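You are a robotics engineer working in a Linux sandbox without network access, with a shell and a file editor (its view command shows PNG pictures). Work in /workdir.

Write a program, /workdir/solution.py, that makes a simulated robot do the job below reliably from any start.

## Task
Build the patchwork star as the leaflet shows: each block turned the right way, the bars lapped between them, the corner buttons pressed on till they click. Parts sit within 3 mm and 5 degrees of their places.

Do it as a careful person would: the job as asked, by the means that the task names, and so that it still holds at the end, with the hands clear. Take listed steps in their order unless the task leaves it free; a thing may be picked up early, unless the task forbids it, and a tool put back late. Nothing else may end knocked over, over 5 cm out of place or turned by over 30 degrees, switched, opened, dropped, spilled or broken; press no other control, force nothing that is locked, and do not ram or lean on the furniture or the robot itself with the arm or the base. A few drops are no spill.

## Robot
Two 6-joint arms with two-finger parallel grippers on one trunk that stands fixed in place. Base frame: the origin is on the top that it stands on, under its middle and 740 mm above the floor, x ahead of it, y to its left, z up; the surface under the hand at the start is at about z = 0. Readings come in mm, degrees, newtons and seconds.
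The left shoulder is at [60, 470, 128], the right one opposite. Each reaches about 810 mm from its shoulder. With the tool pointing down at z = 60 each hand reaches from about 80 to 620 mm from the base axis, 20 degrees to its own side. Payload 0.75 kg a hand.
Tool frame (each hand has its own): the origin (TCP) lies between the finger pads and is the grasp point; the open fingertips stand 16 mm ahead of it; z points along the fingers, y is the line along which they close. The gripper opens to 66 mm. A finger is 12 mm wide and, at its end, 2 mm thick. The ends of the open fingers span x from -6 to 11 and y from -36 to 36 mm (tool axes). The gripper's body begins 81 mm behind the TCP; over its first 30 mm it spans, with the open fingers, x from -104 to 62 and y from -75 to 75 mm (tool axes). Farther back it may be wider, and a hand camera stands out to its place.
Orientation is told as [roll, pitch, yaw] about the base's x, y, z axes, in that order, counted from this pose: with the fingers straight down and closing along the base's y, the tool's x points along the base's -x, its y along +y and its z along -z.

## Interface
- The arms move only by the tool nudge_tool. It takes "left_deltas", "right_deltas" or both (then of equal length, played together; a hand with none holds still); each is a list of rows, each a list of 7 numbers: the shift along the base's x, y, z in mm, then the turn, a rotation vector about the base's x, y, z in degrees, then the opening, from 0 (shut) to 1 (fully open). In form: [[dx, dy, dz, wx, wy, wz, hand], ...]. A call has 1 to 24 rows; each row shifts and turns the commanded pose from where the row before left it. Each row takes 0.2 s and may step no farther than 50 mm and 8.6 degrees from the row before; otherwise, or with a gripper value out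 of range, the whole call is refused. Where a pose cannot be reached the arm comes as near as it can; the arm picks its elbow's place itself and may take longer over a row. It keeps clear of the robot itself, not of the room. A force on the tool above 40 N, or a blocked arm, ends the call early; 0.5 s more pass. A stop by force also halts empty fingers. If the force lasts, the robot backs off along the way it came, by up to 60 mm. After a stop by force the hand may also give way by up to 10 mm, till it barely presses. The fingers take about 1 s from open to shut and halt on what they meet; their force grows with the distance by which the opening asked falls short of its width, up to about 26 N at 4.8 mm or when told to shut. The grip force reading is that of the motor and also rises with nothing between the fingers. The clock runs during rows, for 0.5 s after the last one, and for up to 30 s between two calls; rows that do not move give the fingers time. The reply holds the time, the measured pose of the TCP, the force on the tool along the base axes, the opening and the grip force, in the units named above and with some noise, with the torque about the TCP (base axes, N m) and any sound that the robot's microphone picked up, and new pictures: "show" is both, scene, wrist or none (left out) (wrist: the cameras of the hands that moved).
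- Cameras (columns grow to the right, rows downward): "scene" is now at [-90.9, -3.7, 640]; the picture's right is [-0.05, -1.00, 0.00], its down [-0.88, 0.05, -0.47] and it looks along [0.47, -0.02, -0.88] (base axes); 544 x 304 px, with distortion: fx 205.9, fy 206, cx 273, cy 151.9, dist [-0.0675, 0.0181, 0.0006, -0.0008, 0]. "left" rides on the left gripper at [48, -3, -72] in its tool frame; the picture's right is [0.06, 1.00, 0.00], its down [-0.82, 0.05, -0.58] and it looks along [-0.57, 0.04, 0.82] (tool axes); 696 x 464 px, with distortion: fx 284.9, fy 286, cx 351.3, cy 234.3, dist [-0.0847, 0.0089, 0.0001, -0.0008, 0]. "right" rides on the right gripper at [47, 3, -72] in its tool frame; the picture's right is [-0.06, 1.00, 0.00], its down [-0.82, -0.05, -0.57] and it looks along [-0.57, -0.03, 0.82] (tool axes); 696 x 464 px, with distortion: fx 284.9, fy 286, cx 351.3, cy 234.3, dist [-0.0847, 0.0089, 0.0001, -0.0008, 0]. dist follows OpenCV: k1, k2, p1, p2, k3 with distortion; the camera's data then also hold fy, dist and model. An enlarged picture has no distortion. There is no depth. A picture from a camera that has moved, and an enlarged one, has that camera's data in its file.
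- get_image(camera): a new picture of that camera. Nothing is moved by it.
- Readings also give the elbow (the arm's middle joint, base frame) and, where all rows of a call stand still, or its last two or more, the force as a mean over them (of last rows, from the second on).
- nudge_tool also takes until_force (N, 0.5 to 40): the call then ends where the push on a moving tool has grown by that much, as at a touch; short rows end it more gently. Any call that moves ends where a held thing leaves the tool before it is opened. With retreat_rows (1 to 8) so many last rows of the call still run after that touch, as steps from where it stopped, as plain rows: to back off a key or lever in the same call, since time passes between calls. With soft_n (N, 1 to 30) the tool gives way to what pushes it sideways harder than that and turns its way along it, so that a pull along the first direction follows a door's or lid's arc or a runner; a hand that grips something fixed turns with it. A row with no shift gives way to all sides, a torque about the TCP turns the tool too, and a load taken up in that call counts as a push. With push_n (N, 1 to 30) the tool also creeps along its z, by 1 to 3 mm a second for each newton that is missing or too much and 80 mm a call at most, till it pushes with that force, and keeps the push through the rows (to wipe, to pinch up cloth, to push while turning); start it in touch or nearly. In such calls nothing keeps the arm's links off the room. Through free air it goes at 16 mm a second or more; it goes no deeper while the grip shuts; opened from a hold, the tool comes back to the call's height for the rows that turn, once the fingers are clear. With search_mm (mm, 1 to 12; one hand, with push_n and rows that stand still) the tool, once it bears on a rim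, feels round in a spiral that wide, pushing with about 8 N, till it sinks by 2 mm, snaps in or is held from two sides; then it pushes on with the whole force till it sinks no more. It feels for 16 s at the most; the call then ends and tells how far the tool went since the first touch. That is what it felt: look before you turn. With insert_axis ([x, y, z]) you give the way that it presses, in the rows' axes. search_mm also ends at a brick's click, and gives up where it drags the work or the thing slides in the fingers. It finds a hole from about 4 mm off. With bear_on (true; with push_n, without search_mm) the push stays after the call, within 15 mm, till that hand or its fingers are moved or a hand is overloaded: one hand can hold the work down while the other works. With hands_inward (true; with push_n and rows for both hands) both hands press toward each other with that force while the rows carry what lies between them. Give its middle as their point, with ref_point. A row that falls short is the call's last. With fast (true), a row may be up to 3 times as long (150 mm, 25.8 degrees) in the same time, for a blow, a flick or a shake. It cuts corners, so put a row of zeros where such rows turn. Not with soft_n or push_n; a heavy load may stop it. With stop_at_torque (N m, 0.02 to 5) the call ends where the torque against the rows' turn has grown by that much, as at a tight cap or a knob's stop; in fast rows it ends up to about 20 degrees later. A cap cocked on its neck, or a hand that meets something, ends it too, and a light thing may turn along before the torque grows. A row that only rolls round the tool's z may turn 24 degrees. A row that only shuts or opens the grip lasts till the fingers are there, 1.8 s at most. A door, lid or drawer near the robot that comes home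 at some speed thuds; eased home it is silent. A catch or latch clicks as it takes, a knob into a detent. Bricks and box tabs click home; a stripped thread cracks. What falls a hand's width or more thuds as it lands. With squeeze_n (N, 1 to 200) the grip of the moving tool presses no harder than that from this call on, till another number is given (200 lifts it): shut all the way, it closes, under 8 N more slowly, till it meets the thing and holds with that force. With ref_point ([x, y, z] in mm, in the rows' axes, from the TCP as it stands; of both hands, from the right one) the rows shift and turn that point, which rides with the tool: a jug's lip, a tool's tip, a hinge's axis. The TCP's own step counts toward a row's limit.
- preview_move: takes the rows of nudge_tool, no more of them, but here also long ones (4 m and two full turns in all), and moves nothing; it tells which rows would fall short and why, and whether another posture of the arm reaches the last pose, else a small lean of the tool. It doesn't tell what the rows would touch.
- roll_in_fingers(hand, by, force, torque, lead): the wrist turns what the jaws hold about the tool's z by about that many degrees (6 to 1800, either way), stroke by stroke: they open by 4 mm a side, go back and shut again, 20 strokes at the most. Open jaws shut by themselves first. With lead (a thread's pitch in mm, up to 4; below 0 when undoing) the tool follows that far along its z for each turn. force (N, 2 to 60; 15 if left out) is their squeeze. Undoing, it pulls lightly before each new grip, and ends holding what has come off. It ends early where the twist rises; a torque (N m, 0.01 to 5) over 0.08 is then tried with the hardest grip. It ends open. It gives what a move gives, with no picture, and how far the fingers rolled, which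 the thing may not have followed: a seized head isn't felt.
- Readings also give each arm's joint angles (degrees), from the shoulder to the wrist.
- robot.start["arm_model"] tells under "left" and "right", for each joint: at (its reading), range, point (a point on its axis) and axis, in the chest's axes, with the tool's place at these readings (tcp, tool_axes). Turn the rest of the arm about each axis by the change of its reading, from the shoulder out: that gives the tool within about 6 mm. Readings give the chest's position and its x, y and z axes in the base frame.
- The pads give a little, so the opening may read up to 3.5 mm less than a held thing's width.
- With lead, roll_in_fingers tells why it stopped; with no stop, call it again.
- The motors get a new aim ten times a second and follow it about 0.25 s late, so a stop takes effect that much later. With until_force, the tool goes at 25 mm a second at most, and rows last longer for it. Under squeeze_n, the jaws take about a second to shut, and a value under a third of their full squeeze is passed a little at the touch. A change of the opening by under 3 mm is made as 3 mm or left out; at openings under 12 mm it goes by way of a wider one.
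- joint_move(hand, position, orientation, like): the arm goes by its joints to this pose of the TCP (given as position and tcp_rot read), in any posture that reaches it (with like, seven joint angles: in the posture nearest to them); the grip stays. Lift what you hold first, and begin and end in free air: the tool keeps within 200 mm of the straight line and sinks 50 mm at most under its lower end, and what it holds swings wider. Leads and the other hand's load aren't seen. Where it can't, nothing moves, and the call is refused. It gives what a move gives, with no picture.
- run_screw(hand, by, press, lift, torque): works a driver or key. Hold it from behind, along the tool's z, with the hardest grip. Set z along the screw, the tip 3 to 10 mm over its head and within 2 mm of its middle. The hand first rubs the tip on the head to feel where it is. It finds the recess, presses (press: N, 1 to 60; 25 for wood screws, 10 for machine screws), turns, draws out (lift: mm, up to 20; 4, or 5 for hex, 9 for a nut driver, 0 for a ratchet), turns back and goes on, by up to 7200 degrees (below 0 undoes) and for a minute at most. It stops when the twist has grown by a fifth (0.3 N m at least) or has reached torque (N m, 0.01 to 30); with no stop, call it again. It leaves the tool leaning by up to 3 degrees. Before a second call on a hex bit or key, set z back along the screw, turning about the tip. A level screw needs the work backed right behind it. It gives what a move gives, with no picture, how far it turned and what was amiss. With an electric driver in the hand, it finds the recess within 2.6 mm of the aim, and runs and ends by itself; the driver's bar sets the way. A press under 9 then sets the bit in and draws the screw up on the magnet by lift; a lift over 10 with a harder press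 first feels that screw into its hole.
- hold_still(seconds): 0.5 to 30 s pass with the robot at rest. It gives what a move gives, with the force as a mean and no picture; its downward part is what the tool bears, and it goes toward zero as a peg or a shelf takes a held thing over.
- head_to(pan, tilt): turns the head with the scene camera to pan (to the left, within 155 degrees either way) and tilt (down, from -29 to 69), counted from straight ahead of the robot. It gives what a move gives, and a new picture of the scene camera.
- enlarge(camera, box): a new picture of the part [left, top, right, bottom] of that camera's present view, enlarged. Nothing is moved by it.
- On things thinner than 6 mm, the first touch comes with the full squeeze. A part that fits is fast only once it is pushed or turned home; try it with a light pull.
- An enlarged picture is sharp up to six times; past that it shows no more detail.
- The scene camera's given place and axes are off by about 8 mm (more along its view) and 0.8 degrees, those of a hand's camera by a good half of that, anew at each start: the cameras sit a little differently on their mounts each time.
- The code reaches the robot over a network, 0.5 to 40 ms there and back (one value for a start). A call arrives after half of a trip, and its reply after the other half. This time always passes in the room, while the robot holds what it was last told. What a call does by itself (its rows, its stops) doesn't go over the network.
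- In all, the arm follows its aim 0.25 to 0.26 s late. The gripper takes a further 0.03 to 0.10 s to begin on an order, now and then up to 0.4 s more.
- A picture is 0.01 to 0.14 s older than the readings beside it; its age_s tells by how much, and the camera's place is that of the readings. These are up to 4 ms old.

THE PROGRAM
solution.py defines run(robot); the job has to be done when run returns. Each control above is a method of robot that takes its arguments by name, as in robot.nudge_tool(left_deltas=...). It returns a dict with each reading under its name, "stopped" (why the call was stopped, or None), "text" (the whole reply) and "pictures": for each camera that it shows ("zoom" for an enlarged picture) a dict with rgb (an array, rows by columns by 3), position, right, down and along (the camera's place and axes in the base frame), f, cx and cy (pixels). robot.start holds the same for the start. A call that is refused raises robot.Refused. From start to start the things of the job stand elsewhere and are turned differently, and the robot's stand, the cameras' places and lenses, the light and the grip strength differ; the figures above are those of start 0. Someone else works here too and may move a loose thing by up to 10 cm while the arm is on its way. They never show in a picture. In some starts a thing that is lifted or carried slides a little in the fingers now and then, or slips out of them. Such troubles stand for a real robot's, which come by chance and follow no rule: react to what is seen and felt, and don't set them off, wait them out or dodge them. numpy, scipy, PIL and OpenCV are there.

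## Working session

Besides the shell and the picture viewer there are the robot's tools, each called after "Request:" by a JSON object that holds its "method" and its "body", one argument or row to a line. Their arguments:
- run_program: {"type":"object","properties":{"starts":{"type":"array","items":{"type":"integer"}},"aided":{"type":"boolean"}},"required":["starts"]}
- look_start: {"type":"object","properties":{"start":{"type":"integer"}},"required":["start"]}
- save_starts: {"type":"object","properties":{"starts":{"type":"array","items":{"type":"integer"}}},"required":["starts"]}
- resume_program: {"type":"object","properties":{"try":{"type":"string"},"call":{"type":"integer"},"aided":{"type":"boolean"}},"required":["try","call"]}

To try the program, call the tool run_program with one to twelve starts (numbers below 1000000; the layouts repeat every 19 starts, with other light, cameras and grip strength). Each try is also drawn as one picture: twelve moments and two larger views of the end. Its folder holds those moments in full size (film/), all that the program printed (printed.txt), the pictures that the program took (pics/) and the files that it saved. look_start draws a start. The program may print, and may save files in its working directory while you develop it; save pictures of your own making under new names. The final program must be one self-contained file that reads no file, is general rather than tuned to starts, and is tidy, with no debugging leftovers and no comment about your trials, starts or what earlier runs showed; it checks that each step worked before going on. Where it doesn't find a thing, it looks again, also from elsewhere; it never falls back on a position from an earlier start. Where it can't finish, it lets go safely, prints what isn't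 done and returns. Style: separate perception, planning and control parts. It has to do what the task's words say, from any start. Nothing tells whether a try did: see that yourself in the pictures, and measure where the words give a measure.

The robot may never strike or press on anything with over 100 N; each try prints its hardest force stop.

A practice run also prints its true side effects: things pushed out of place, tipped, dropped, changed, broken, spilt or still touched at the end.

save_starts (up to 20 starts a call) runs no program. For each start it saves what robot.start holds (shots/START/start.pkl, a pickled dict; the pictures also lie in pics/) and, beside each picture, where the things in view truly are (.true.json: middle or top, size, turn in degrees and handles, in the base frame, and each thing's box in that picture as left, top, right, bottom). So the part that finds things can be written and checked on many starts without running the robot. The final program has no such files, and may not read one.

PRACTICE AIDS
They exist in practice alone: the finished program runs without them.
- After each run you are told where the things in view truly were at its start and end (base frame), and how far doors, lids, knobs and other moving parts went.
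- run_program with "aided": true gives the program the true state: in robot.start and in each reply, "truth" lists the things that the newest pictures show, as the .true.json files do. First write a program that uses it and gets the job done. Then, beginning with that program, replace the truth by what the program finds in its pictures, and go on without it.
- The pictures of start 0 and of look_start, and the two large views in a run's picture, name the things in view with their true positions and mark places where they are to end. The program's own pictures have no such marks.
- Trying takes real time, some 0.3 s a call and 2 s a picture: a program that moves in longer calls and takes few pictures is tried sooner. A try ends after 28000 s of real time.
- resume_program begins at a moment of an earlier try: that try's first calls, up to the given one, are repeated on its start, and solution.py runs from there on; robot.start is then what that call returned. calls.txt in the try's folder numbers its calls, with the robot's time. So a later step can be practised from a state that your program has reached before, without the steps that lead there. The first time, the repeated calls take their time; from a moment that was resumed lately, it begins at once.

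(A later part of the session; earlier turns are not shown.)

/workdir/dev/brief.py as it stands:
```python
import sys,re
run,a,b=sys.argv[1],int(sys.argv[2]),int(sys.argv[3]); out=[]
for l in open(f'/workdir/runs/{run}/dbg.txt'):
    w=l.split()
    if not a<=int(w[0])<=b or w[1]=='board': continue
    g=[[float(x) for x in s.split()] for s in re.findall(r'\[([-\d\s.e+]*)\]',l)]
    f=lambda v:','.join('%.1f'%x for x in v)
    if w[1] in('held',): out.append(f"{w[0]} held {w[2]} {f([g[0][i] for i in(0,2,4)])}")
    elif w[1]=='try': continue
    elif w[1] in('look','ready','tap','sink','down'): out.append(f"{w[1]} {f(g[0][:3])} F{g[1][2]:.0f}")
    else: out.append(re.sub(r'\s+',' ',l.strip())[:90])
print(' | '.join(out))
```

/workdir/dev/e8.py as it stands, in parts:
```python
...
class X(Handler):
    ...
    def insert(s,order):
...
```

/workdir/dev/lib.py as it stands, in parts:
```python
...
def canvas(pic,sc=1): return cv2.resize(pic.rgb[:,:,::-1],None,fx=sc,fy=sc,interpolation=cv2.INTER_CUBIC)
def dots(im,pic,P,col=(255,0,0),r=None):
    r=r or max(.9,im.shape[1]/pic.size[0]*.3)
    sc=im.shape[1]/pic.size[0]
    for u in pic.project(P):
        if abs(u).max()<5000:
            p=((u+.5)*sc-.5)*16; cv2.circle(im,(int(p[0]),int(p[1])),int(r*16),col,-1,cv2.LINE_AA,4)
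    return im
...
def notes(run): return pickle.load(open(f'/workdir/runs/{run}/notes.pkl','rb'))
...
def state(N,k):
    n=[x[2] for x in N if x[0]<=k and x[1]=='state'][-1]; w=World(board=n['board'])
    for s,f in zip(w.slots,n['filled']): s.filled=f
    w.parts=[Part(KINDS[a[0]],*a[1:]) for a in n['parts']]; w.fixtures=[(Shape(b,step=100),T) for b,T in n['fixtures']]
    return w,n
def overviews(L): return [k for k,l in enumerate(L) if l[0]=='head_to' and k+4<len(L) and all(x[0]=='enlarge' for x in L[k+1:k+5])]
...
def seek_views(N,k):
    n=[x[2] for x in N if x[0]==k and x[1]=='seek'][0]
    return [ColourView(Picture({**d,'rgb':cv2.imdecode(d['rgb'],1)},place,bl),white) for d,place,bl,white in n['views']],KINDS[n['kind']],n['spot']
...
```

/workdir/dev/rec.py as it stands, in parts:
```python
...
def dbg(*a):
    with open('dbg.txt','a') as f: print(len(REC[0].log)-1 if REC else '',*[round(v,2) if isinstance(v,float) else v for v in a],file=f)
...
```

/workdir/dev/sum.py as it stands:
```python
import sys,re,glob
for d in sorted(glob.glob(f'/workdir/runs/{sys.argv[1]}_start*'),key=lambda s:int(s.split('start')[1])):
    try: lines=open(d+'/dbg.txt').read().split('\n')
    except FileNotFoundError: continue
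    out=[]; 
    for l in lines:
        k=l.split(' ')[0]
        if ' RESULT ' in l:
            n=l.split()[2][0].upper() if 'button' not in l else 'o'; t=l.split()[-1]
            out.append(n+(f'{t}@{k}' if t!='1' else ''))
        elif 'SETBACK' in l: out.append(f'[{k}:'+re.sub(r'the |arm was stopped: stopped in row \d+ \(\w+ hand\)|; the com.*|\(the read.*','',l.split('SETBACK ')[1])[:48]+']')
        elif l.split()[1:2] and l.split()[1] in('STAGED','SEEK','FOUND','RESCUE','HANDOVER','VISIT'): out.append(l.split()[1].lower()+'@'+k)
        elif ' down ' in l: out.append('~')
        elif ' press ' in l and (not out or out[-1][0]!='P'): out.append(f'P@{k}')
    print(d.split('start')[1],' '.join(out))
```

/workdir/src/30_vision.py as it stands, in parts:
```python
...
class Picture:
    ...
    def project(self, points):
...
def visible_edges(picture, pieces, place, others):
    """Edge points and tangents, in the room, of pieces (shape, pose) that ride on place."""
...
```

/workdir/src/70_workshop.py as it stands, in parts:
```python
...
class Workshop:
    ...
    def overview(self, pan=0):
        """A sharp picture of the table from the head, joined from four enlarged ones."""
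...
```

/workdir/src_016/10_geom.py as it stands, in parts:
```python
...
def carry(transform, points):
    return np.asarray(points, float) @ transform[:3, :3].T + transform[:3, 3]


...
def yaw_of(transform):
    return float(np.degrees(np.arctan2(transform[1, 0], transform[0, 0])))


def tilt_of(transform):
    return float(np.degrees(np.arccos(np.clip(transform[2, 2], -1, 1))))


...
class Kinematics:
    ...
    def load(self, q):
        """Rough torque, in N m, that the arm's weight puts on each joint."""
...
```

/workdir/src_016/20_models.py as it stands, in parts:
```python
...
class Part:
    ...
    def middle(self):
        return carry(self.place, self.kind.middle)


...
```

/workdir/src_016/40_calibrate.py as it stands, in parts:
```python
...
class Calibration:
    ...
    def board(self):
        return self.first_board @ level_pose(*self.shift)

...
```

Request:
{"method": "run_program", "body": {
  "starts": [200,201,202,203,204,205,206,207,208,209],
  "aided": true
}}

```text
start 200: the program ran to its end; ended at 1191 s after 803 calls; force stops 0; side effects: none; picture: runs/017_start200/film.png
truly, at the start (base frame, mm): patchwork board middle [364.0, 28.0, 25.0], turned 90.0 degrees; patchwork block middle [313.0, 199.0, 9.0], turned -83.0 degrees; patchwork block middle [403.0, 279.0, 9.0], turned 6.0 degrees; patchwork block middle [517.0, 426.0, 9.0], turned -106.0 degrees; patchwork block middle [159.0, 314.0, 9.0], turned 40.0 degrees; patchwork block middle [510.0, 205.0, 9.0], turned 176.0 degrees; patchwork block middle [270.0, 334.0, 9.0], turned -71.0 degrees; patchwork block middle [390.0, 205.0, 9.0], turned 178.0 degrees; patchwork block middle [358.0, 415.0, 9.0], turned -83.0 degrees; patchwork block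 middle [488.0, 337.0, 9.0], turned -19.0 degrees; light bar middle [308.0, -138.0, 14.0], turned 3.0 degrees; light bar middle [403.0, -221.0, 14.0], turned -4.0 degrees; light bar middle [356.0, -269.0, 14.0], turned -2.0 degrees; dark bar middle [376.0, -314.0, 14.0], turned 1.0 degrees; dark bar middle [380.0, -354.0, 14.0], turned 0.0 degrees; dark bar middle [321.0, -422.0, 14.0], turned 18.0 degrees
truly, at the end (base frame, mm): patchwork board middle [364.0, 27.0, 25.0], turned 90.0 degrees; patchwork block middle [364.0, 28.0, 21.0], turned 0.0 degrees; patchwork block middle [293.0, 27.0, 21.0], turned 90.0 degrees; patchwork block middle [364.0, 99.0, 21.0], turned 0.0 degrees; patchwork block middle [435.0, 28.0, 21.0], turned -90.0 degrees; patchwork block middle [364.0, -44.0, 21.0], turned -180.0 degrees; patchwork block middle [293.0, 98.0, 21.0], turned -180.0 degrees; patchwork block middle [435.0, -43.0, 21.0], turned 0.0 degrees; patchwork block middle [435.0, 99.0, 21.0], turned 90.0 degrees; patchwork block middle [293.0, -44.0, 21.0], turned -90.0 degrees; light bar middle [399.0, 28.0, 26.0], turned -90.0 degrees; light bar middle [471.0, 28.0, 26.0], turned 90.0 degrees; light bar middle [328.0, 28.0, 26.0], turned -90.0 degrees; dark bar middle [364.0, 63.0, 26.0], turned -180.0 degrees; dark bar middle [364.0, 134.0, 26.0], turned -180.0 degrees; dark bar middle [364.0, -8.0, 26.0], turned -180.0 degrees
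Setback: the teal block is not where it was.
Setback: staged drop.
Setback: staged drop.
The star is finished.
real time 1522

start 201: the program ran to its end; ended at 658 s after 465 calls; force stops 0; side effects: none; picture: runs/017_start201/film.png
truly, at the start (base frame, mm): patchwork board middle [396.0, 9.0, 25.0], turned -96.0 degrees; patchwork block middle [280.0, 217.0, 9.0], turned -101.0 degrees; patchwork block middle [397.0, 282.0, 9.0], turned -2.0 degrees; patchwork block middle [497.0, 413.0, 9.0], turned -86.0 degrees; patchwork block middle [278.0, 407.0, 9.0], turned -167.0 degrees; patchwork block middle [495.0, 209.0, 9.0], turned -168.0 degrees; patchwork block middle [193.0, 234.0, 9.0], turned -86.0 degrees; patchwork block middle [403.0, 210.0, 9.0], turned -179.0 degrees; patchwork block middle [387.0, 407.0, 9.0], turned -55.0 degrees; patchwork block middle [473.0, 323.0, 9.0], turned -13.0 degrees; light bar middle [376.0, -172.0, 14.0], turned 3.0 degrees; light bar middle [380.0, -216.0, 14.0], turned 0.0 degrees; light bar middle [358.0, -271.0, 14.0], turned -2.0 degrees; dark bar middle [397.0, -316.0, 14.0], turned -3.0 degrees; dark bar middle [380.0, -354.0, 14.0], turned 0.0 degrees; dark bar middle [355.0, -394.0, 14.0], turned 1.0 degrees
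truly, at the end (base frame, mm): patchwork board middle [396.0, 8.0, 25.0], turned -96.0 degrees; patchwork block middle [396.0, 8.0, 21.0], turned -6.0 degrees; patchwork block middle [388.0, -62.0, 21.0], turned 174.0 degrees; patchwork block middle [514.0, 135.0, 22.0], turned -94.0 degrees; patchwork block middle [404.0, 79.0, 21.0], turned -6.0 degrees; patchwork block middle [326.0, 16.0, 21.0], turned 84.0 degrees; patchwork block middle [474.0, 72.0, 21.0], turned 84.0 degrees; patchwork block middle [318.0, -55.0, 21.0], turned -96.0 degrees; patchwork block middle [333.0, 87.0, 21.0], turned 174.0 degrees; patchwork block middle [459.0, -70.0, 21.0], turned -6.0 degrees; light bar middle [376.0, -172.0, 14.0], turned 3.0 degrees; light bar middle [380.0, -216.0, 14.0], turned 0.0 degrees; light bar middle [358.0, -271.0, 14.0], turned -2.0 degrees; dark bar middle [397.0, -316.0, 14.0], turned -3.0 degrees; dark bar middle [380.0, -354.0, 14.0], turned 0.0 degrees; dark bar middle [355.0, -394.0, 14.0], turned 1.0 degrees
Setback: staged drop.
Setback: the teal block is not where it was.
Setback: staged drop.
Setback: the red block can't be gripped.
Setback: the red block can't be gripped.
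Setback: the red block can't be gripped.
Setback: the red block can't be gripped.
Setback: the red block can't be gripped.
Setback: the red block can't be gripped.
Setback: the red block can't be gripped.
Setback: the red block can't be gripped.
Setback: the red block can't be gripped.
Setback: the red block can't be gripped.
Setback: the red block can't be gripped.
Setback: the red block can't be gripped.
Not in place: red block, light bar, light bar, light bar, dark bar, dark bar, dark bar, dark bar, button, button, button, button.
real time 821

start 202: the program ran to its end; ended at 1836 s after 1447 calls; force stops 0; side effects: none; picture: runs/017_start202/film.png
truly, at the start (base frame, mm): patchwork board middle [353.0, -39.0, 25.0], turned -96.0 degrees; patchwork block middle [178.0, 156.0, 9.0], turned -97.0 degrees; patchwork block middle [324.0, 259.0, 9.0], turned -5.0 degrees; patchwork block middle [431.0, 360.0, 9.0], turned 64.0 degrees; patchwork block middle [114.0, 325.0, 9.0], turned 38.0 degrees; patchwork block middle [445.0, 165.0, 9.0], turned -178.0 degrees; patchwork block middle [206.0, 275.0, 9.0], turned -91.0 degrees; patchwork block middle [272.0, 140.0, 9.0], turned -179.0 degrees; patchwork block middle [279.0, 379.0, 9.0], turned -78.0 degrees; patchwork block middle [428.0, 265.0, 9.0], turned -1.0 degrees; light bar middle [383.0, -219.0, 14.0], turned -6.0 degrees; light bar middle [365.0, -278.0, 14.0], turned -1.0 degrees; light bar middle [330.0, -312.0, 14.0], turned 0.0 degrees; dark bar middle [280.0, -367.0, 14.0], turned 0.0 degrees; dark bar middle [330.0, -404.0, 14.0], turned 0.0 degrees; dark bar middle [330.0, -450.0, 14.0], turned 0.0 degrees
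truly, at the end (base frame, mm): patchwork board middle [324.0, -43.0, 25.0], turned -96.0 degrees; patchwork block middle [324.0, -44.0, 21.0], turned -6.0 degrees; patchwork block middle [316.0, -114.0, 21.0], turned 174.0 degrees; patchwork block middle [368.0, 60.0, 24.0], turned -51.0 degrees; patchwork block middle [394.0, -51.0, 21.0], turned -96.0 degrees; patchwork block middle [253.0, -35.0, 21.0], turned 84.0 degrees; patchwork block middle [261.0, 35.0, 21.0], turned 174.0 degrees; patchwork block middle [246.0, -106.0, 21.0], turned -96.0 degrees; patchwork block middle [387.0, -122.0, 21.0], turned -6.0 degrees; patchwork block middle [160.0, 152.0, 9.0], turned 135.0 degrees; light bar middle [383.0, -219.0, 14.0], turned -6.0 degrees; light bar middle [365.0, -278.0, 14.0], turned -1.0 degrees; light bar middle [330.0, -312.0, 14.0], turned 0.0 degrees; dark bar middle [280.0, -367.0, 14.0], turned 0.0 degrees; dark bar middle [330.0, -404.0, 14.0], turned 0.0 degrees; dark bar middle [330.0, -450.0, 14.0], turned 0.0 degrees
Setback: staged drop.
Setback: the red block does not go in.
Setback: the red block is not where it was.
Setback: the red block does not go in.
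Setback: the red block does not go in.
Setback: the red block does not go in.
Setback: staged drop.
Setback: the teal block does not go in.
Setback: the teal block does not go in.
Setback: the teal block does not go in.
Setback: the teal block does not go in.
Setback: the teal block does not go in.
Setback: the teal block does not go in.
Setback: the teal block does not go in.
Setback: the left arm was stopped: stopped in row 9 (left hand): the held thing left the tool; the commanded pose is now the measured one.
Setback: the teal block does not go in.
Setback: the red block can't be gripped.
Setback: the red block can't be gripped.
Not in place: teal block, red block, light bar, light bar, light bar, dark bar, dark bar, dark bar, dark bar, button, button, button, button.
real time 2439

start 203: the program ran to its end; ended at 1324 s after 901 calls; force stops 0; side effects: none; picture: runs/017_start203/film.png
truly, at the start (base frame, mm): patchwork board middle [406.0, 19.0, 25.0], turned -83.0 degrees; patchwork block middle [218.0, 199.0, 9.0], turned -75.0 degrees; patchwork block middle [381.0, 289.0, 9.0], turned -6.0 degrees; patchwork block middle [510.0, 369.0, 9.0], turned -97.0 degrees; patchwork block middle [194.0, 353.0, 9.0], turned -6.0 degrees; patchwork block middle [516.0, 215.0, 9.0], turned -170.0 degrees; patchwork block middle [279.0, 317.0, 9.0], turned -105.0 degrees; patchwork block middle [336.0, 201.0, 9.0], turned -179.0 degrees; patchwork block middle [400.0, 406.0, 9.0], turned -100.0 degrees; patchwork block middle [489.0, 294.0, 9.0], turned -4.0 degrees; light bar middle [299.0, -159.0, 14.0], turned -2.0 degrees; light bar middle [400.0, -215.0, 14.0], turned -6.0 degrees; light bar middle [381.0, -268.0, 14.0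], turned -3.0 degrees; dark bar middle [383.0, -310.0, 14.0], turned -2.0 degrees; dark bar middle [342.0, -358.0, 14.0], turned -5.0 degrees; dark bar middle [338.0, -426.0, 14.0], turned 0.0 degrees
truly, at the end (base frame, mm): patchwork board middle [405.0, 19.0, 25.0], turned -83.0 degrees; patchwork block middle [405.0, 19.0, 21.0], turned 7.0 degrees; patchwork block middle [396.0, 89.0, 21.0], turned 7.0 degrees; patchwork block middle [414.0, -52.0, 21.0], turned -173.0 degrees; patchwork block middle [335.0, 10.0, 21.0], turned 97.0 degrees; patchwork block middle [476.0, 28.0, 21.0], turned -83.0 degrees; patchwork block middle [484.0, -43.0, 21.0], turned 7.0 degrees; patchwork block middle [344.0, -61.0, 21.0], turned -83.0 degrees; patchwork block middle [326.0, 80.0, 21.0], turned -173.0 degrees; patchwork block middle [467.0, 98.0, 21.0], turned 97.0 degrees; light bar middle [370.0, 14.0, 26.0], turned -83.0 degrees; light bar middle [440.0, 23.0, 26.0], turned 97.0 degrees; light bar middle [299.0, 5.0, 26.0], turned 97.0 degrees; dark bar middle [400.0, 54.0, 26.0], turned -173.0 degrees; dark bar middle [392.0, 125.0, 26.0], turned -173.0 degrees; dark bar middle [410.0, -17.0, 26.0], turned -173.0 degrees
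Setback: the light bar is not where it was.
Setback: staged drop.
Setback: the right hand finds no free way.
Setback: staged drop.
The star is finished.
real time 1724

start 204: the program ran to its end; ended at 488 s after 373 calls; force stops 0; side effects: none; picture: runs/017_start204/film.png
truly, at the start (base frame, mm): patchwork board middle [389.0, 17.0, 25.0], turned -171.0 degrees; patchwork block middle [291.0, 213.0, 9.0], turned -85.0 degrees; patchwork block middle [385.0, 282.0, 9.0], turned 2.0 degrees; patchwork block middle [509.0, 389.0, 9.0], turned -93.0 degrees; patchwork block middle [208.0, 375.0, 9.0], turned -15.0 degrees; patchwork block middle [461.0, 206.0, 9.0], turned -170.0 degrees; patchwork block middle [185.0, 277.0, 9.0], turned -80.0 degrees; patchwork block middle [385.0, 201.0, 9.0], turned -176.0 degrees; patchwork block middle [380.0, 399.0, 9.0], turned -106.0 degrees; patchwork block middle [490.0, 307.0, 9.0], turned -9.0 degrees; light bar middle [395.0, -173.0, 14.0], turned 2.0 degrees; light bar middle [379.0, -213.0, 14.0], turned 2.0 degrees; light bar middle [371.0, -262.0, 14.0], turned -6.0 degrees; dark bar middle [381.0, -313.0, 14.0], turned -2.0 degrees; dark bar middle [380.0, -354.0, 14.0], turned 0.0 degrees; dark bar middle [351.0, -409.0, 14.0], turned 176.0 degrees
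truly, at the end (base frame, mm): patchwork board middle [389.0, 17.0, 25.0], turned -171.0 degrees; patchwork block middle [388.0, 17.0, 21.0], turned 9.0 degrees; patchwork block middle [378.0, 87.0, 21.0], turned 9.0 degrees; patchwork block middle [459.0, 28.0, 21.0], turned -81.0 degrees; patchwork block middle [319.0, 5.0, 21.0], turned 99.0 degrees; patchwork block middle [439.0, 160.0, 23.0], turned -19.0 degrees; patchwork block middle [307.0, 76.0, 21.0], turned -171.0 degrees; patchwork block middle [330.0, -65.0, 21.0], turned -81.0 degrees; patchwork block middle [447.0, 98.0, 21.0], turned 99.0 degrees; patchwork block middle [470.0, -42.0, 21.0], turned 9.0 degrees; light bar middle [395.0, -173.0, 14.0], turned 2.0 degrees; light bar middle [379.0, -213.0, 14.0], turned 2.0 degrees; light bar middle [371.0, -262.0, 14.0], turned -6.0 degrees; dark bar middle [381.0, -313.0, 14.0], turned -2.0 degrees; dark bar middle [380.0, -354.0, 14.0], turned 0.0 degrees; dark bar middle [351.0, -409.0, 14.0], turned 176.0 degrees
Setback: staged drop.
Setback: the red block can't be gripped.
Setback: the red block can't be gripped.
Setback: the red block can't be gripped.
Setback: the red block can't be gripped.
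Setback: the red block can't be gripped.
Setback: the red block can't be gripped.
Setback: the red block can't be gripped.
Setback: the red block can't be gripped.
Setback: the red block can't be gripped.
Setback: the red block can't be gripped.
Setback: the red block can't be gripped.
Setback: the red block can't be gripped.
Setback: the red block can't be gripped.
Not in place: red block, light bar, light bar, light bar, dark bar, dark bar, dark bar, dark bar, button, button, button, button.
real time 609

start 205: the program ran to its end; ended at 1208 s after 838 calls; force stops 0; side effects: none; picture: runs/017_start205/film.png
truly, at the start (base frame, mm): patchwork board middle [344.0, 51.0, 25.0], turned -80.0 degrees; patchwork block middle [241.0, 262.0, 9.0], turned -83.0 degrees; patchwork block middle [334.0, 356.0, 9.0], turned 6.0 degrees; patchwork block middle [414.0, 473.0, 9.0], turned -86.0 degrees; patchwork block middle [140.0, 347.0, 9.0], turned -136.0 degrees; patchwork block middle [442.0, 257.0, 9.0], turned 173.0 degrees; patchwork block middle [251.0, 375.0, 9.0], turned -82.0 degrees; patchwork block middle [335.0, 269.0, 9.0], turned -167.0 degrees; patchwork block middle [262.0, 454.0, 9.0], turned -74.0 degrees; patchwork block middle [447.0, 371.0, 9.0], turned 0.0 degrees; light bar middle [339.0, -123.0, 14.0], turned 2.0 degrees; light bar middle [348.0, -172.0, 14.0], turned 1.0 degrees; light bar middle [310.0, -224.0, 14.0], turned 1.0 degrees; dark bar middle [300.0, -263.0, 14.0], turned -2.0 degrees; dark bar middle [330.0, -304.0, 14.0], turned 0.0 degrees; dark bar middle [260.0, -351.0, 14.0], turned 0.0 degrees
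truly, at the end (base frame, mm): patchwork board middle [344.0, 52.0, 25.0], turned -80.0 degrees; patchwork block middle [344.0, 51.0, 21.0], turned -170.0 degrees; patchwork block middle [332.0, 122.0, 21.0], turned 10.0 degrees; patchwork block middle [274.0, 40.0, 21.0], turned 100.0 degrees; patchwork block middle [357.0, -18.0, 21.0], turned -170.0 degrees; patchwork block middle [414.0, 64.0, 21.0], turned -80.0 degrees; patchwork block middle [427.0, -6.0, 21.0], turned 10.0 degrees; patchwork block middle [262.0, 109.0, 21.0], turned -170.0 degrees; patchwork block middle [287.0, -31.0, 21.0], turned -80.0 degrees; patchwork block middle [402.0, 134.0, 21.0], turned 100.0 degrees; light bar middle [309.0, 45.0, 26.0], turned 100.0 degrees; light bar middle [239.0, 33.0, 26.0], turned 100.0 degrees; light bar middle [379.0, 58.0, 26.0], turned 100.0 degrees; dark bar middle [325.0, 156.0, 26.0], turned -170.0 degrees; dark bar middle [338.0, 87.0, 26.0], turned 10.0 degrees; dark bar middle [363.0, -53.0, 26.0], turned -170.0 degrees
Setback: staged drop.
Setback: staged drop.
The star is finished.
real time 1575

start 206: the program ran to its end; ended at 721 s after 475 calls; force stops 0; side effects: none; picture: runs/017_start206/film.png
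truly, at the start (base frame, mm): patchwork board middle [378.0, -103.0, 25.0], turned -95.0 degrees; patchwork block middle [258.0, 107.0, 9.0], turned -131.0 degrees; patchwork block middle [397.0, 186.0, 9.0], turned -8.0 degrees; patchwork block middle [475.0, 315.0, 9.0], turned -80.0 degrees; patchwork block middle [213.0, 245.0, 9.0], turned 18.0 degrees; patchwork block middle [489.0, 106.0, 9.0], turned -176.0 degrees; patchwork block middle [306.0, 242.0, 9.0], turned -77.0 degrees; patchwork block middle [414.0, 99.0, 9.0], turned 173.0 degrees; patchwork block middle [389.0, 328.0, 9.0], turned -87.0 degrees; patchwork block middle [494.0, 226.0, 9.0], turned -6.0 degrees; light bar middle [311.0, -275.0, 14.0], turned 5.0 degrees; light bar middle [380.0, -316.0, 14.0], turned 0.0 degrees; light bar middle [292.0, -367.0, 14.0], turned 2.0 degrees; dark bar middle [383.0, -410.0, 14.0], turned -4.0 degrees; dark bar middle [406.0, -467.0, 14.0], turned -4.0 degrees; dark bar middle [437.0, -532.0, 14.0], turned 3.0 degrees
truly, at the end (base frame, mm): patchwork board middle [379.0, -103.0, 25.0], turned -95.0 degrees; patchwork block middle [320.0, 39.0, 18.0], turned -151.0 degrees; patchwork block middle [308.0, -98.0, 21.0], turned 85.0 degrees; patchwork block middle [385.0, -33.0, 21.0], turned -5.0 degrees; patchwork block middle [373.0, -174.0, 21.0], turned 175.0 degrees; patchwork block middle [449.0, -110.0, 21.0], turned -95.0 degrees; patchwork block middle [314.0, -27.0, 21.0], turned 175.0 degrees; patchwork block middle [443.0, -180.0, 21.0], turned -5.0 degrees; patchwork block middle [302.0, -168.0, 21.0], turned -95.0 degrees; patchwork block middle [455.0, -38.0, 21.0], turned 85.0 degrees; light bar middle [311.0, -275.0, 14.0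], turned 5.0 degrees; light bar middle [380.0, -316.0, 14.0], turned 0.0 degrees; light bar middle [292.0, -367.0, 14.0], turned 2.0 degrees; dark bar middle [383.0, -410.0, 14.0], turned -4.0 degrees; dark bar middle [406.0, -467.0, 14.0], turned -4.0 degrees; dark bar middle [437.0, -532.0, 14.0], turned 3.0 degrees
Setback: staged drop.
Setback: staged drop.
Setback: the yellow block can't be gripped.
Setback: the yellow block can't be gripped.
Setback: the yellow block can't be gripped.
Setback: the yellow block can't be gripped.
Setback: the yellow block can't be gripped.
Setback: the yellow block can't be gripped.
Setback: the yellow block can't be gripped.
Setback: the yellow block can't be gripped.
Setback: the yellow block can't be gripped.
Setback: the yellow block can't be gripped.
Setback: the yellow block can't be gripped.
Setback: the yellow block can't be gripped.
Setback: the yellow block can't be gripped.
Not in place: yellow block, light bar, light bar, light bar, dark bar, dark bar, dark bar, dark bar, button, button, button, button.
real time 856

start 207: the program ran to its end; ended at 1159 s after 813 calls; force stops 0; side effects: none; picture: runs/017_start207/film.png
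truly, at the start (base frame, mm): patchwork board middle [401.0, 45.0, 25.0], turned -91.0 degrees; patchwork block middle [216.0, 241.0, 9.0], turned -100.0 degrees; patchwork block middle [401.0, 351.0, 9.0], turned 7.0 degrees; patchwork block middle [498.0, 463.0, 9.0], turned 76.0 degrees; patchwork block middle [281.0, 438.0, 9.0], turned -35.0 degrees; patchwork block middle [482.0, 220.0, 9.0], turned -166.0 degrees; patchwork block middle [204.0, 343.0, 9.0], turned -119.0 degrees; patchwork block middle [361.0, 270.0, 9.0], turned -162.0 degrees; patchwork block middle [365.0, 469.0, 9.0], turned -93.0 degrees; patchwork block middle [500.0, 348.0, 9.0], turned -4.0 degrees; light bar middle [343.0, -119.0, 14.0], turned -1.0 degrees; light bar middle [367.0, -168.0, 14.0], turned -4.0 degrees; light bar middle [376.0, -213.0, 14.0], turned 1.0 degrees; dark bar middle [397.0, -264.0, 14.0], turned 1.0 degrees; dark bar middle [358.0, -308.0, 14.0], turned 2.0 degrees; dark bar middle [386.0, -353.0, 14.0], turned 2.0 degrees
truly, at the end (base frame, mm): patchwork board middle [400.0, 45.0, 25.0], turned -91.0 degrees; patchwork block middle [400.0, 45.0, 21.0], turned 89.0 degrees; patchwork block middle [329.0, 46.0, 21.0], turned 89.0 degrees; patchwork block middle [401.0, 116.0, 21.0], turned -1.0 degrees; patchwork block middle [399.0, -26.0, 21.0], turned 179.0 degrees; patchwork block middle [471.0, 44.0, 21.0], turned -91.0 degrees; patchwork block middle [472.0, 115.0, 21.0], turned 89.0 degrees; patchwork block middle [328.0, -25.0, 21.0], turned -91.0 degrees; patchwork block middle [330.0, 117.0, 21.0], turned 179.0 degrees; patchwork block middle [470.0, -27.0, 21.0], turned -1.0 degrees; light bar middle [365.0, 46.0, 26.0], turned -91.0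 degrees; light bar middle [436.0, 45.0, 26.0], turned -91.0 degrees; light bar middle [293.0, 47.0, 26.0], turned -91.0 degrees; dark bar middle [401.0, 81.0, 26.0], turned 179.0 degrees; dark bar middle [402.0, 152.0, 26.0], turned -1.0 degrees; dark bar middle [399.0, -61.0, 26.0], turned 179.0 degrees
Setback: staged drop.
Setback: the light bar is not where it was.
Setback: staged drop.
The star is finished.
real time 1476

start 208: the program ran to its end; ended at 1646 s after 1113 calls; force stops 0; side effects: none; picture: runs/017_start208/film.png
truly, at the start (base frame, mm): patchwork board middle [392.0, -77.0, 25.0], turned -96.0 degrees; patchwork block middle [316.0, 109.0, 9.0], turned -90.0 degrees; patchwork block middle [390.0, 198.0, 9.0], turned -9.0 degrees; patchwork block middle [480.0, 333.0, 9.0], turned -87.0 degrees; patchwork block middle [257.0, 322.0, 9.0], turned -20.0 degrees; patchwork block middle [482.0, 121.0, 9.0], turned 178.0 degrees; patchwork block middle [213.0, 171.0, 9.0], turned -70.0 degrees; patchwork block middle [398.0, 121.0, 9.0], turned 173.0 degrees; patchwork block middle [301.0, 233.0, 9.0], turned -76.0 degrees; patchwork block middle [487.0, 231.0, 9.0], turned 13.0 degrees; light bar middle [390.0, -260.0, 14.0], turned -3.0 degrees; light bar middle [381.0, -312.0, 14.0], turned 2.0 degrees; light bar middle [390.0, -370.0, 14.0], turned -2.0 degrees; dark bar middle [393.0, -408.0, 14.0], turned 0.0 degrees; dark bar middle [392.0, -455.0, 14.0], turned 6.0 degrees; dark bar middle [381.0, -536.0, 14.0], turned -175.0 degrees
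truly, at the end (base frame, mm): patchwork board middle [393.0, -76.0, 25.0], turned -96.0 degrees; patchwork block middle [393.0, -76.0, 21.0], turned 174.0 degrees; patchwork block middle [385.0, -147.0, 21.0], turned 174.0 degrees; patchwork block middle [400.0, -5.0, 21.0], turned -6.0 degrees; patchwork block middle [322.0, -69.0, 21.0], turned 84.0 degrees; patchwork block middle [464.0, -84.0, 21.0], turned -96.0 degrees; patchwork block middle [315.0, -139.0, 21.0], turned -96.0 degrees; patchwork block middle [471.0, -13.0, 21.0], turned 84.0 degrees; patchwork block middle [330.0, 2.0, 21.0], turned 174.0 degrees; patchwork block middle [456.0, -154.0, 21.0], turned -6.0 degrees; light bar middle [287.0, -65.0, 26.0], turned 84.0 degrees; light bar middle [357.0, -73.0, 26.0], turned 84.0 degrees; light bar middle [428.0, -80.0, 26.0], turned -96.0 degrees; dark bar middle [396.0, -41.0, 26.0], turned 174.0 degrees; dark bar middle [389.0, -111.0, 26.0], turned 174.0 degrees; dark bar middle [381.0, -182.0, 26.0], turned -6.0 degrees
Setback: staged drop.
Setback: staged drop.
Setback: the button does not lie as it seemed to.
The star is finished.
real time 2082

start 209: the program ran to its end; ended at 1280 s after 854 calls; force stops 0; side effects: none; picture: runs/017_start209/film.png
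truly, at the start (base frame, mm): patchwork board middle [385.0, -10.0, 25.0], turned -87.0 degrees; patchwork block middle [260.0, 187.0, 9.0], turned -130.0 degrees; patchwork block middle [399.0, 284.0, 9.0], turned -114.0 degrees; patchwork block middle [471.0, 419.0, 9.0], turned 131.0 degrees; patchwork block middle [183.0, 337.0, 9.0], turned -31.0 degrees; patchwork block middle [467.0, 180.0, 9.0], turned 177.0 degrees; patchwork block middle [309.0, 284.0, 9.0], turned -122.0 degrees; patchwork block middle [370.0, 194.0, 9.0], turned 164.0 degrees; patchwork block middle [346.0, 406.0, 9.0], turned -121.0 degrees; patchwork block middle [485.0, 265.0, 9.0], turned -19.0 degrees; light bar middle [319.0, -166.0, 14.0], turned 0.0 degrees; light bar middle [347.0, -210.0, 14.0], turned 1.0 degrees; light bar middle [326.0, -254.0, 14.0], turned -3.0 degrees; dark bar middle [367.0, -312.0, 14.0], turned -1.0 degrees; dark bar middle [453.0, -360.0, 14.0], turned 1.0 degrees; dark bar middle [338.0, -423.0, 14.0], turned 0.0 degrees
truly, at the end (base frame, mm): patchwork board middle [384.0, -11.0, 25.0], turned -87.0 degrees; patchwork block middle [384.0, -11.0, 21.0], turned 93.0 degrees; patchwork block middle [381.0, 60.0, 21.0], turned 3.0 degrees; patchwork block middle [388.0, -82.0, 21.0], turned -177.0 degrees; patchwork block middle [313.0, -14.0, 21.0], turned 93.0 degrees; patchwork block middle [455.0, -7.0, 21.0], turned -87.0 degrees; patchwork block middle [317.0, -85.0, 21.0], turned -87.0 degrees; patchwork block middle [452.0, 64.0, 21.0], turned 93.0 degrees; patchwork block middle [310.0, 57.0, 21.0], turned -177.0 degrees; patchwork block middle [459.0, -78.0, 21.0], turned 3.0 degrees; light bar middle [278.0, -16.0, 26.0], turned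 93.0 degrees; light bar middle [419.0, -9.0, 26.0], turned -87.0 degrees; light bar middle [349.0, -12.0, 26.0], turned -87.0 degrees; dark bar middle [389.0, -117.0, 26.0], turned -177.0 degrees; dark bar middle [383.0, 25.0, 26.0], turned -177.0 degrees; dark bar middle [386.0, -46.0, 26.0], turned -177.0 degrees
Setback: staged drop.
Setback: staged drop.
Setback: the button is not where it was.
The star is finished.
real time 1604
```

```bash
cd /workdir && python3 dev/sum.py 017 | cut -c1-420; python3 - <<'EOF'
import sys; sys.path.insert(0,'/workdir/dev'); from lib import *
rows=[]
for st in (201,202,204,206):
    N=notes(f'017_start{st}'); k=[x[0] for x in N if x[1]=='found'][-1]; P=[x[2]['place'] for x in N if x[1]=='found'][-1]
    views,kind,spot=seek_views(N,k); print(st,k,carry(P,kind.middle),tilt_of(P),yaw_of(P),P[:3,2])
    row=[]
    for v in views:
        pic=v.picture; ctr=pic.project([carry(P,kind.middle)])[0]; sc=1.3
        M=np.array([[1,0,-(ctr[0]-170/sc)],[0,1,-(ctr[1]-120/sc)]])*sc
        row.append(cv2.warpAffine(u8(pic.rgb)[:,:,::-1].copy(),M,(340,240),flags=cv2.INTER_CUBIC))
    rows.append(np.hstack(row))
cv2.imwrite('tmp/a.png',np.vstack(rows))
EOF
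```

```text
200 T R R T Y T R R [254:teal block is not where it was] ~ T L L ~ L staged@417 [419:staged drop] D D ~ staged@530 [532:staged drop] seek@551 found@556 rescue@556 handover@564 ~ D ~ D o o o o
201 T R R T staged@165 [167:staged drop] seek@186 found@191 rescue@191 ~ Y T ~ R ~ [342:teal block is not where it was] T staged@388 [390:staged drop] [410:red block can't be gripped] [415:red block can't be gripped] [420:red block can't be gripped] [425:red block can't be gripped] [430:red block can't be gripped] [435:red block can't be gripped] [440:red block can't be gripped] [445:red block can't be gripped] [450:
202 T T2@138 staged@154 [156:staged drop] [223:red block does not go in] [248:red block is not where it was] seek@267 seek@267 found@272 rescue@272 ~ R [384:red block does not go in] ~ R [480:red block does not go in] ~ [551:red block does not go in] ~ R Y2@626 ~ staged@655 [657:staged drop] seek@676 found@681 rescue@681 ~ T3@748 rescue@752 ~ ~ [850:teal block does not go in] ~ [922:teal block does not go in] ~ [1000
203 T2@76 R R T Y2@175 T R2@228 ~ R2@278 ~ T [330:light bar is not where it was] L rescue@364 ~ staged@402 [404:staged drop] seek@423 found@428 rescue@428 ~ L [496:right hand finds no free way] ~ L D staged@590 [592:staged drop] seek@612 found@617 rescue@617 ~ D D ~ D o o o2@851 o2@887
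204 T R T R Y T staged@209 [211:staged drop] R3@261 ~ T [309:red block can't be gripped] [318:red block can't be gripped] [323:red block can't be gripped] [328:red block can't be gripped] [333:red block can't be gripped] [338:red block can't be gripped] [343:red block can't be gripped] [348:red block can't be gripped] [353:red block can't be gripped] [358:red block can't be gripped] [363:red block can't be gripped] [
205 T R T R Y R T T ~ R L2@308 L ~ staged@365 [367:staged drop] seek@386 found@392 rescue@392 ~ L D D2@542 ~ D ~ D o o o staged@742 [744:staged drop] seek@764 found@769 rescue@769 ~ o
206 staged@62 [64:staged drop] T2@102 R ~ T2@180 staged@197 [199:staged drop] R ~ R ~ T ~ R ~ T [410:yellow block can't be gripped] [420:yellow block can't be gripped] [425:yellow block can't be gripped] [430:yellow block can't be gripped] [435:yellow block can't be gripped] [440:yellow block can't be gripped] [445:yellow block can't be gripped] [450:yellow block can't be gripped] [455:yellow block can't be gripped] 
207 staged@59 [61:staged drop] seek@80 found@86 rescue@86 ~ T R R2@186 T Y T R R ~ T2@358 [367:light bar is not where it was] L L staged@444 [446:staged drop] ~ L D D ~ D ~ D o o o2@774 o
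208 Y T R2@136 R ~ T ~ R ~ T ~ R ~ T L L2@450 L D D D3@629 ~ D o staged@727 [729:staged drop] seek@748 found@753 rescue@753 ~ staged@799 [801:staged drop] o [841:button does not lie as it seemed to] seek@861 found@867 rescue@867 ~ seek@909 found@914 rescue@914 ~ seek@955 found@960 rescue@960 ~ seek@1006 found@1011 rescue@1011 ~ o o
209 staged@63 [65:staged drop] seek@85 found@90 rescue@90 ~ T T R R T Y ~ R ~ T R L L L D D D ~ D staged@623 [625:staged drop] o o o rescue@714 [717:button is not where it was] seek@737 found@741 rescue@741 ~ seek@780 found@786 rescue@786 ~ o
201 191 [358.99  57.69  39.09] 0.6903254024260108 -123.0117484017449 [-0.01 -0.    1.  ]
202 681 [308.44 -66.71  39.27] 1.0734679354068333 -108.00473726560224 [ 0.01 -0.02  1.  ]Traceback (most recent call last):
  File "<stdin>", line 4, in <module>
IndexError: list index out of range
```

View /workdir/tmp/a.png

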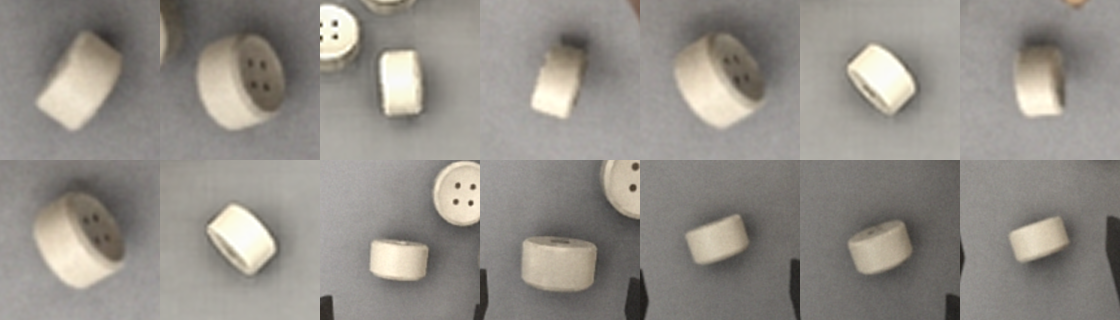

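```bash
cd /workdir && python3 - <<'EOF'
import sys; sys.path.insert(0,'/workdir/dev'); from lib import *
ims=[]
for st,k0,P in ((201,415,(514,135,22)),(204,323,(439,160,23)),(206,425,(320,39,18)),(202,185,None),(202,1440,(368,60,24))):
    L=load(f'017_start{st}'); N=notes(f'017_start{st}'); ks=[k for k in overviews(L) if k<=k0]; k=ks[-1]
    view,w=overview(L,N,k); w,_=state(N,min(x[0] for x in N if x[1]=='state' and x[0]>=k)); pic=view.picture
    tr={tuple(np.round(t['centre'])):t for j in range(k,k+5) for t in L[j][2].get('truth') or []}
    print(st,k,[(p.kind.name[:3],p.middle.round()[:2],round(yaw_of(p.place))) for p in w.parts if p.kind.family=='block'],[(np.array(c),t['tilt'],t['yaw']) for c,t in tr.items() if 'block' in t['name'] and c[2]!=21])
    ctr=pic.project([P or w.board[:3,3]+(0,80,0)])[0]; sc=1.6
    im=canvas(pic,sc); im=u8(im)
    for p in w.parts:
        if p.kind.family=='block': dots(im,pic,visible_edges(pic,p.kind.pieces,p.place,[])[0],(255,0,255),.8)
    x,y=(ctr*sc).astype(int); ims.append(cv2.copyMakeBorder(im,300,300,300,300,0)[y+300-150:y+300+150,x+300-200:x+300+200])
ims.append(ims[0]*0)
cv2.imwrite('tmp/a.png',np.vstack([np.hstack(ims[:3]),np.hstack(ims[3:])]))
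EOF
python3 dev/brief.py 017_start202 150 260 | cut -c1-3000
```

```text
201 411 [('red', array([527., 132.]), 173)] [(array([514., 135.,  22.]), 32, -94.0)]
204 319 [('red', array([446., 154.]), -109)] [(array([439., 160.,  23.]), 31, -19.0)]
206 421 [('yel', array([330.,  41.]), 31)] [(array([320.,  39.,  18.]), 14, -151.0)]
202 162 [('red', array([323., 260.]), -95), ('tea', array([427., 265.]), -92), ('tea', array([277., 379.]), -168), ('red', array([445., 166.]), 93), ('red', array([112., 323.]), -51), ('yel', array([178., 155.]), -7), ('red', array([376.,  70.]), -106)] [(array([178., 156.,   9.]), 0, -97.0), (array([324., 259.,   9.]), 0, -5.0), (array([368.,  70.,  25.]), 30, -19.0), (array([114., 325.,   9.]), 0, 38.0), (array([445., 165.,   9.]), 0, -178.0), (array([279., 379.,   9.]), 0, -78.0), (array([428., 265.,   9.]), 0, -1.0)]
202 1438 [('red', array([380.,  62.]), -139), ('tea', array([158., 151.]), 45)] [(array([368.,  60.,  24.]), 6, -51.0), (array([160., 152.,   9.]), 0, 135.0)]
150 at part [ 0.47 -0.89 -0.65 0.23 0.08 -0.18] [ 0.9 0.1 -1.3] | 151 gripped 53.0 [0.2 0. 0.7] | 153 held 0.96 -0.8,-0.9,-0.0 | 154 STAGED red block [358. 53.27 100.41] 0.87 -35 | 156 SETBACK staged drop | 166 SURVEY 18 18 | 166 MOVE left red block [323.03 259.67] [-71. 0.] lean 12 reach 520 | 168 hover 0.99 0.98 [ 1.19 -1.04 1.77 0.01 0.09 0.75] | 171 hover 0.99 0.99 [-0.08 0.15 0.42 0.02 0.08 -0.02] | 174 at part [-1. 2.14 2.78 -0.58 0.03 0.22] [-0.7 -0.2 1. ] | 175 gripped 53.2 [-1. -0.9 5.1] | 177 held 0.92 0.9,1.2,0.1 | 179 held 0.92 0.1,0.3,0.1 | look -1.4,1.0,60.0 F0 | 185 held 0.89 -0.2,-0.2,0.1 | look 1.8,1.4,20.4 F-0 | ready 4.2,2.4,18.4 F13 | 190 held 0.93 0.0,-0.1,0.1 | look 1.8,0.1,19.3 F1 | ready 3.6,0.3,17.7 F14 | 195 held 0.86 0.1,0.8,0.1 | look 3.3,0.4,18.7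 F2 | ready 4.4,1.0,16.3 F14 | 200 held 0.82 0.4,1.5,0.2 | look -1.8,-0.8,19.0 F0 | ready 0.7,0.9,18.4 F15 | 205 held 0.83 0.0,-0.1,0.1 | look 0.8,1.4,18.4 F2 | ready 2.6,2.4,17.4 F13 | 210 held 0.84 0.0,0.5,0.1 | look -0.1,0.9,18.6 F1 | ready 1.0,0.7,17.9 F10 | 215 held 0.84 0.0,0.1,0.1 | look 0.3,0.6,18.3 F3 | ready 4.1,2.6,17.2 F12 | 220 held 0.81 0.0,0.2,0.1 | look 0.1,-1.4,18.7 F0 | ready 1.1,-0.3,17.8 F14 | 223 SETBACK the red block does not go in | 229 PUT 88 None | 246 SURVEY 18 18 | 246 MOVE right red block [ 615.11 -660.71] [71. -0.] lean 24 reach 437 | 248 hover 0.18 0.51 [ 4. -6.63 -2.56 0.02 -0.01 4.69] | 248 SETBACK the red block is not where it was
```

View /workdir/tmp/a.png

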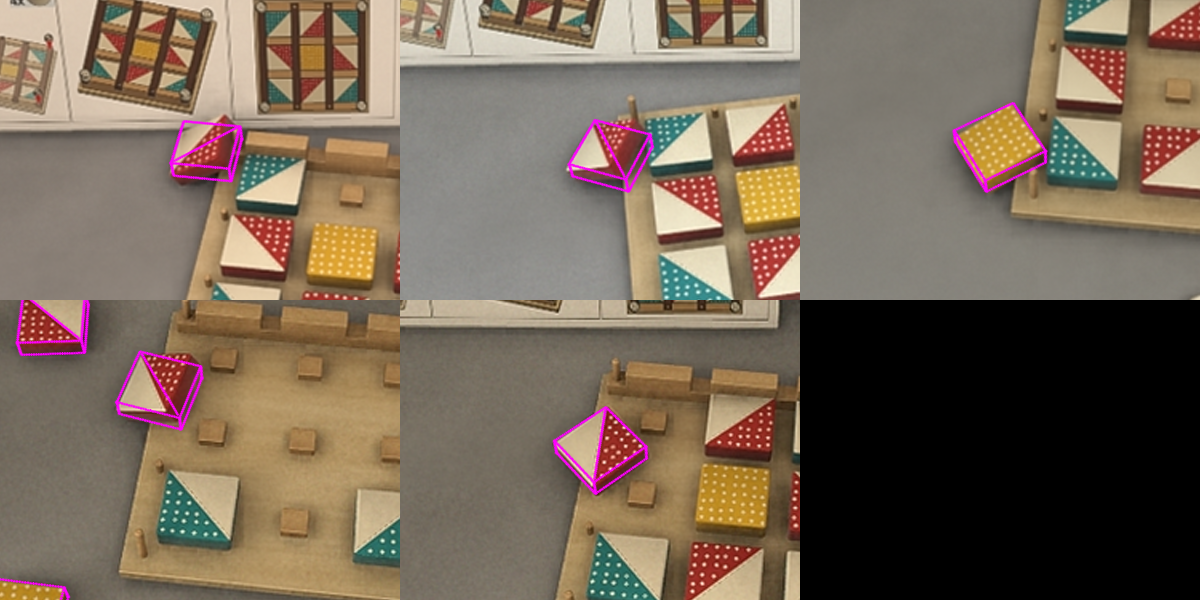

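```bash
cd /workdir && python3 - <<'EOF'
import sys; sys.path.insert(0,'/workdir/dev'); from lib import *
import re
L=load('017_start201'); print([t for t in L[412][2]['truth'] if t['tilt']>5][:1], list(L[390][2].keys()))
# 'ready' statistics
out=[]
for d in sorted(glob.glob('runs/01[457]_start*/dbg.txt')):
    kind=None
    for l in open(d):
        w=l.split()
        if w[1]=='MOVE': kind=w[3]; slot=l
        if w[1]=='ready':
            g=[[float(x) for x in s.split()] for s in re.findall(r'\[([-\d\s.e+]*)\]',l)]
            if g[1][2]>6: out.append(f"{d[5:17].replace('_start',':')} {w[0]} {kind} z{g[0][2]:.0f} F{g[1][2]:.0f}")
print([o for o in out if ':202' not in o])
EOF
python3 dev/brief.py 017_start203 355 402 | cut -c1-1200; echo;  python3 dev/brief.py 017_start203 480 520 | cut -c1-1200
```

```text
[{'name': 'patchwork block', 'centre': [514.0, 135.0, 22.0], 'size': [54.0, 54.0, 18.0], 'yaw': -94.0, 'tilt': 32, 'foot_top_z': [0.0, 44.0]}] ['stopped', 'text', 'clock', 'left_position', 'left_tcp_rot', 'left_force', 'left_mean force', 'left_moment', 'left_finger_gap', 'left_grasp_force', 'left_joint angles', 'left_elbow', 'right_position', 'right_tcp_rot', 'right_force', 'right_mean force', 'right_moment', 'right_finger_gap', 'right_grasp_force', 'right_joint angles', 'right_elbow', "left joints allow a turn about the tool's z of", 'chest position', 'chest axes', 'head pan, tilt', 'truth', 'pictures']
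['014:111 353 red z15 F9', '014:111 358 red z17 F14', '014:111 363 red z18 F20', '014:111 368 red z18 F32', '014:111 373 red z17 F33']
tap -0.5,-0.2,32.6 F0 | 356 held 0.99 0.0,0.0,-0.2 | look -0.2,-0.3,32.5 F-0 | tap -0.0,-0.7,16.8 F0 | tap 0.0,-0.5,14.7 F-0 | 359 held 0.97 -0.1,-0.1,0.1 | look -0.0,-0.6,14.0 F-1 | sink -0.0,-0.5,5.2 F1 | 360 RESULT light bar [ 0. -106.5] tries 1 | 364 CHECK 1.0 [-0.28 -0.54 -0.32 0.05 0.29 -0.05] | 364 RESCUE right light bar [ 398.05 -216.32 14. ] cost 7.84 room 14.0 pad [-75. 0. 21.] di | 366 hover 0.99 0.99 [ 1.99 -0.38 0.44 0.02 -0.14 -0.11] | 368 hover 0.98 0.93 [ 0.17 0.04 -0.3 -0.02 -0.11 0.05] | 369 at part [-0.31 1. -0.22 -0.22 -0.16 -0.04] [0.3 0.5 1. ] | 370 gripped 15.2 [-0.1 0.5 5.7] | 372 held 0.91 -0.4,-0.2,0.2 | 377 PUT 415 (array([100., -30., 0.]), 0, np.float64(1.4862046789670798)) | 379 held 0.98 0.1,-0.2,0.2 | down -0.9,-0.6,0.3 F11 | 393 SURVEY 10 10 | 393 MOVE right light bar [ 353.38 -182.69] [ 0. -35.5] lean 10 reach 573 | 395 hover 0.99 1.0 [ 0.96 -0.84 -0.16 0.02 0.07 0.01] | 397 hover 0.99 1.0 [ 0.21 -0.03 0.28 0.02 0.03 0.02] | 398 at part [ 0.38 -0.47 -0.81 0.01 0.04 0.05] [0.9 0.4 1.1] | 399 gripped 15.2 [1. 0.2 7. ] | 401 held 0.98 -0.5,0.5,0.0 | 402 STAGED light bar [364.81 -23.27 71.88] 0.79 0

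tap -1.0,0.7,6.8 F1 | 481 held 0.97 0.3,-0.1,-0.7 | look -0.8,0.5,6.6 F1 | sink -0.6,0.5,6.4 F-1 | sink -0.6,0.8,3.2 F2 | 483 RESULT light bar [ 0. -35.5] tries 1 | 487 CHECK 0.98 [ 0.11 -0.09 -1.3 -0.01 -0.74 0.04] | 487 MOVE right light bar [100.83 -33.23] None lean 22 reach 382 | 489 hover 1.0 1.0 [ 1.07 -0.7 -0.1 -0.01 0.24 -0.09] | 491 hover 0.97 0.99 [-0.78 0.16 0.33 -0.02 0.21 0.02] | 493 at part [-0.27 0.72 -0.31 0.03 0.04 0.03] [0. 0.7 0.5] | 494 gripped 15.2 [ 0.6 -0.8 7.1] | 496 held 0.99 -0.0,0.3,-0.1 | 496 SETBACK the right hand finds no free way | 501 PUT 349 (array([130., 120., 0.]), 0, np.float64(2.7130202655666524)) | 503 held 0.97 0.1,0.1,0.1 | down -0.8,-1.4,0.7 F4 | 515 SURVEY 9 9 | 515 MOVE left light bar [129.85 119.17] [ 0. 35.5] lean 10 reach 584 | 517 hover 1.0 0.93 [ 0.26 -1.6 -0.81 -0.06 0.04 0.01] | 519 hover 0.99 0.99 [-0.06 -0.15 -0.02 -0.02 0.03 0.09]
```

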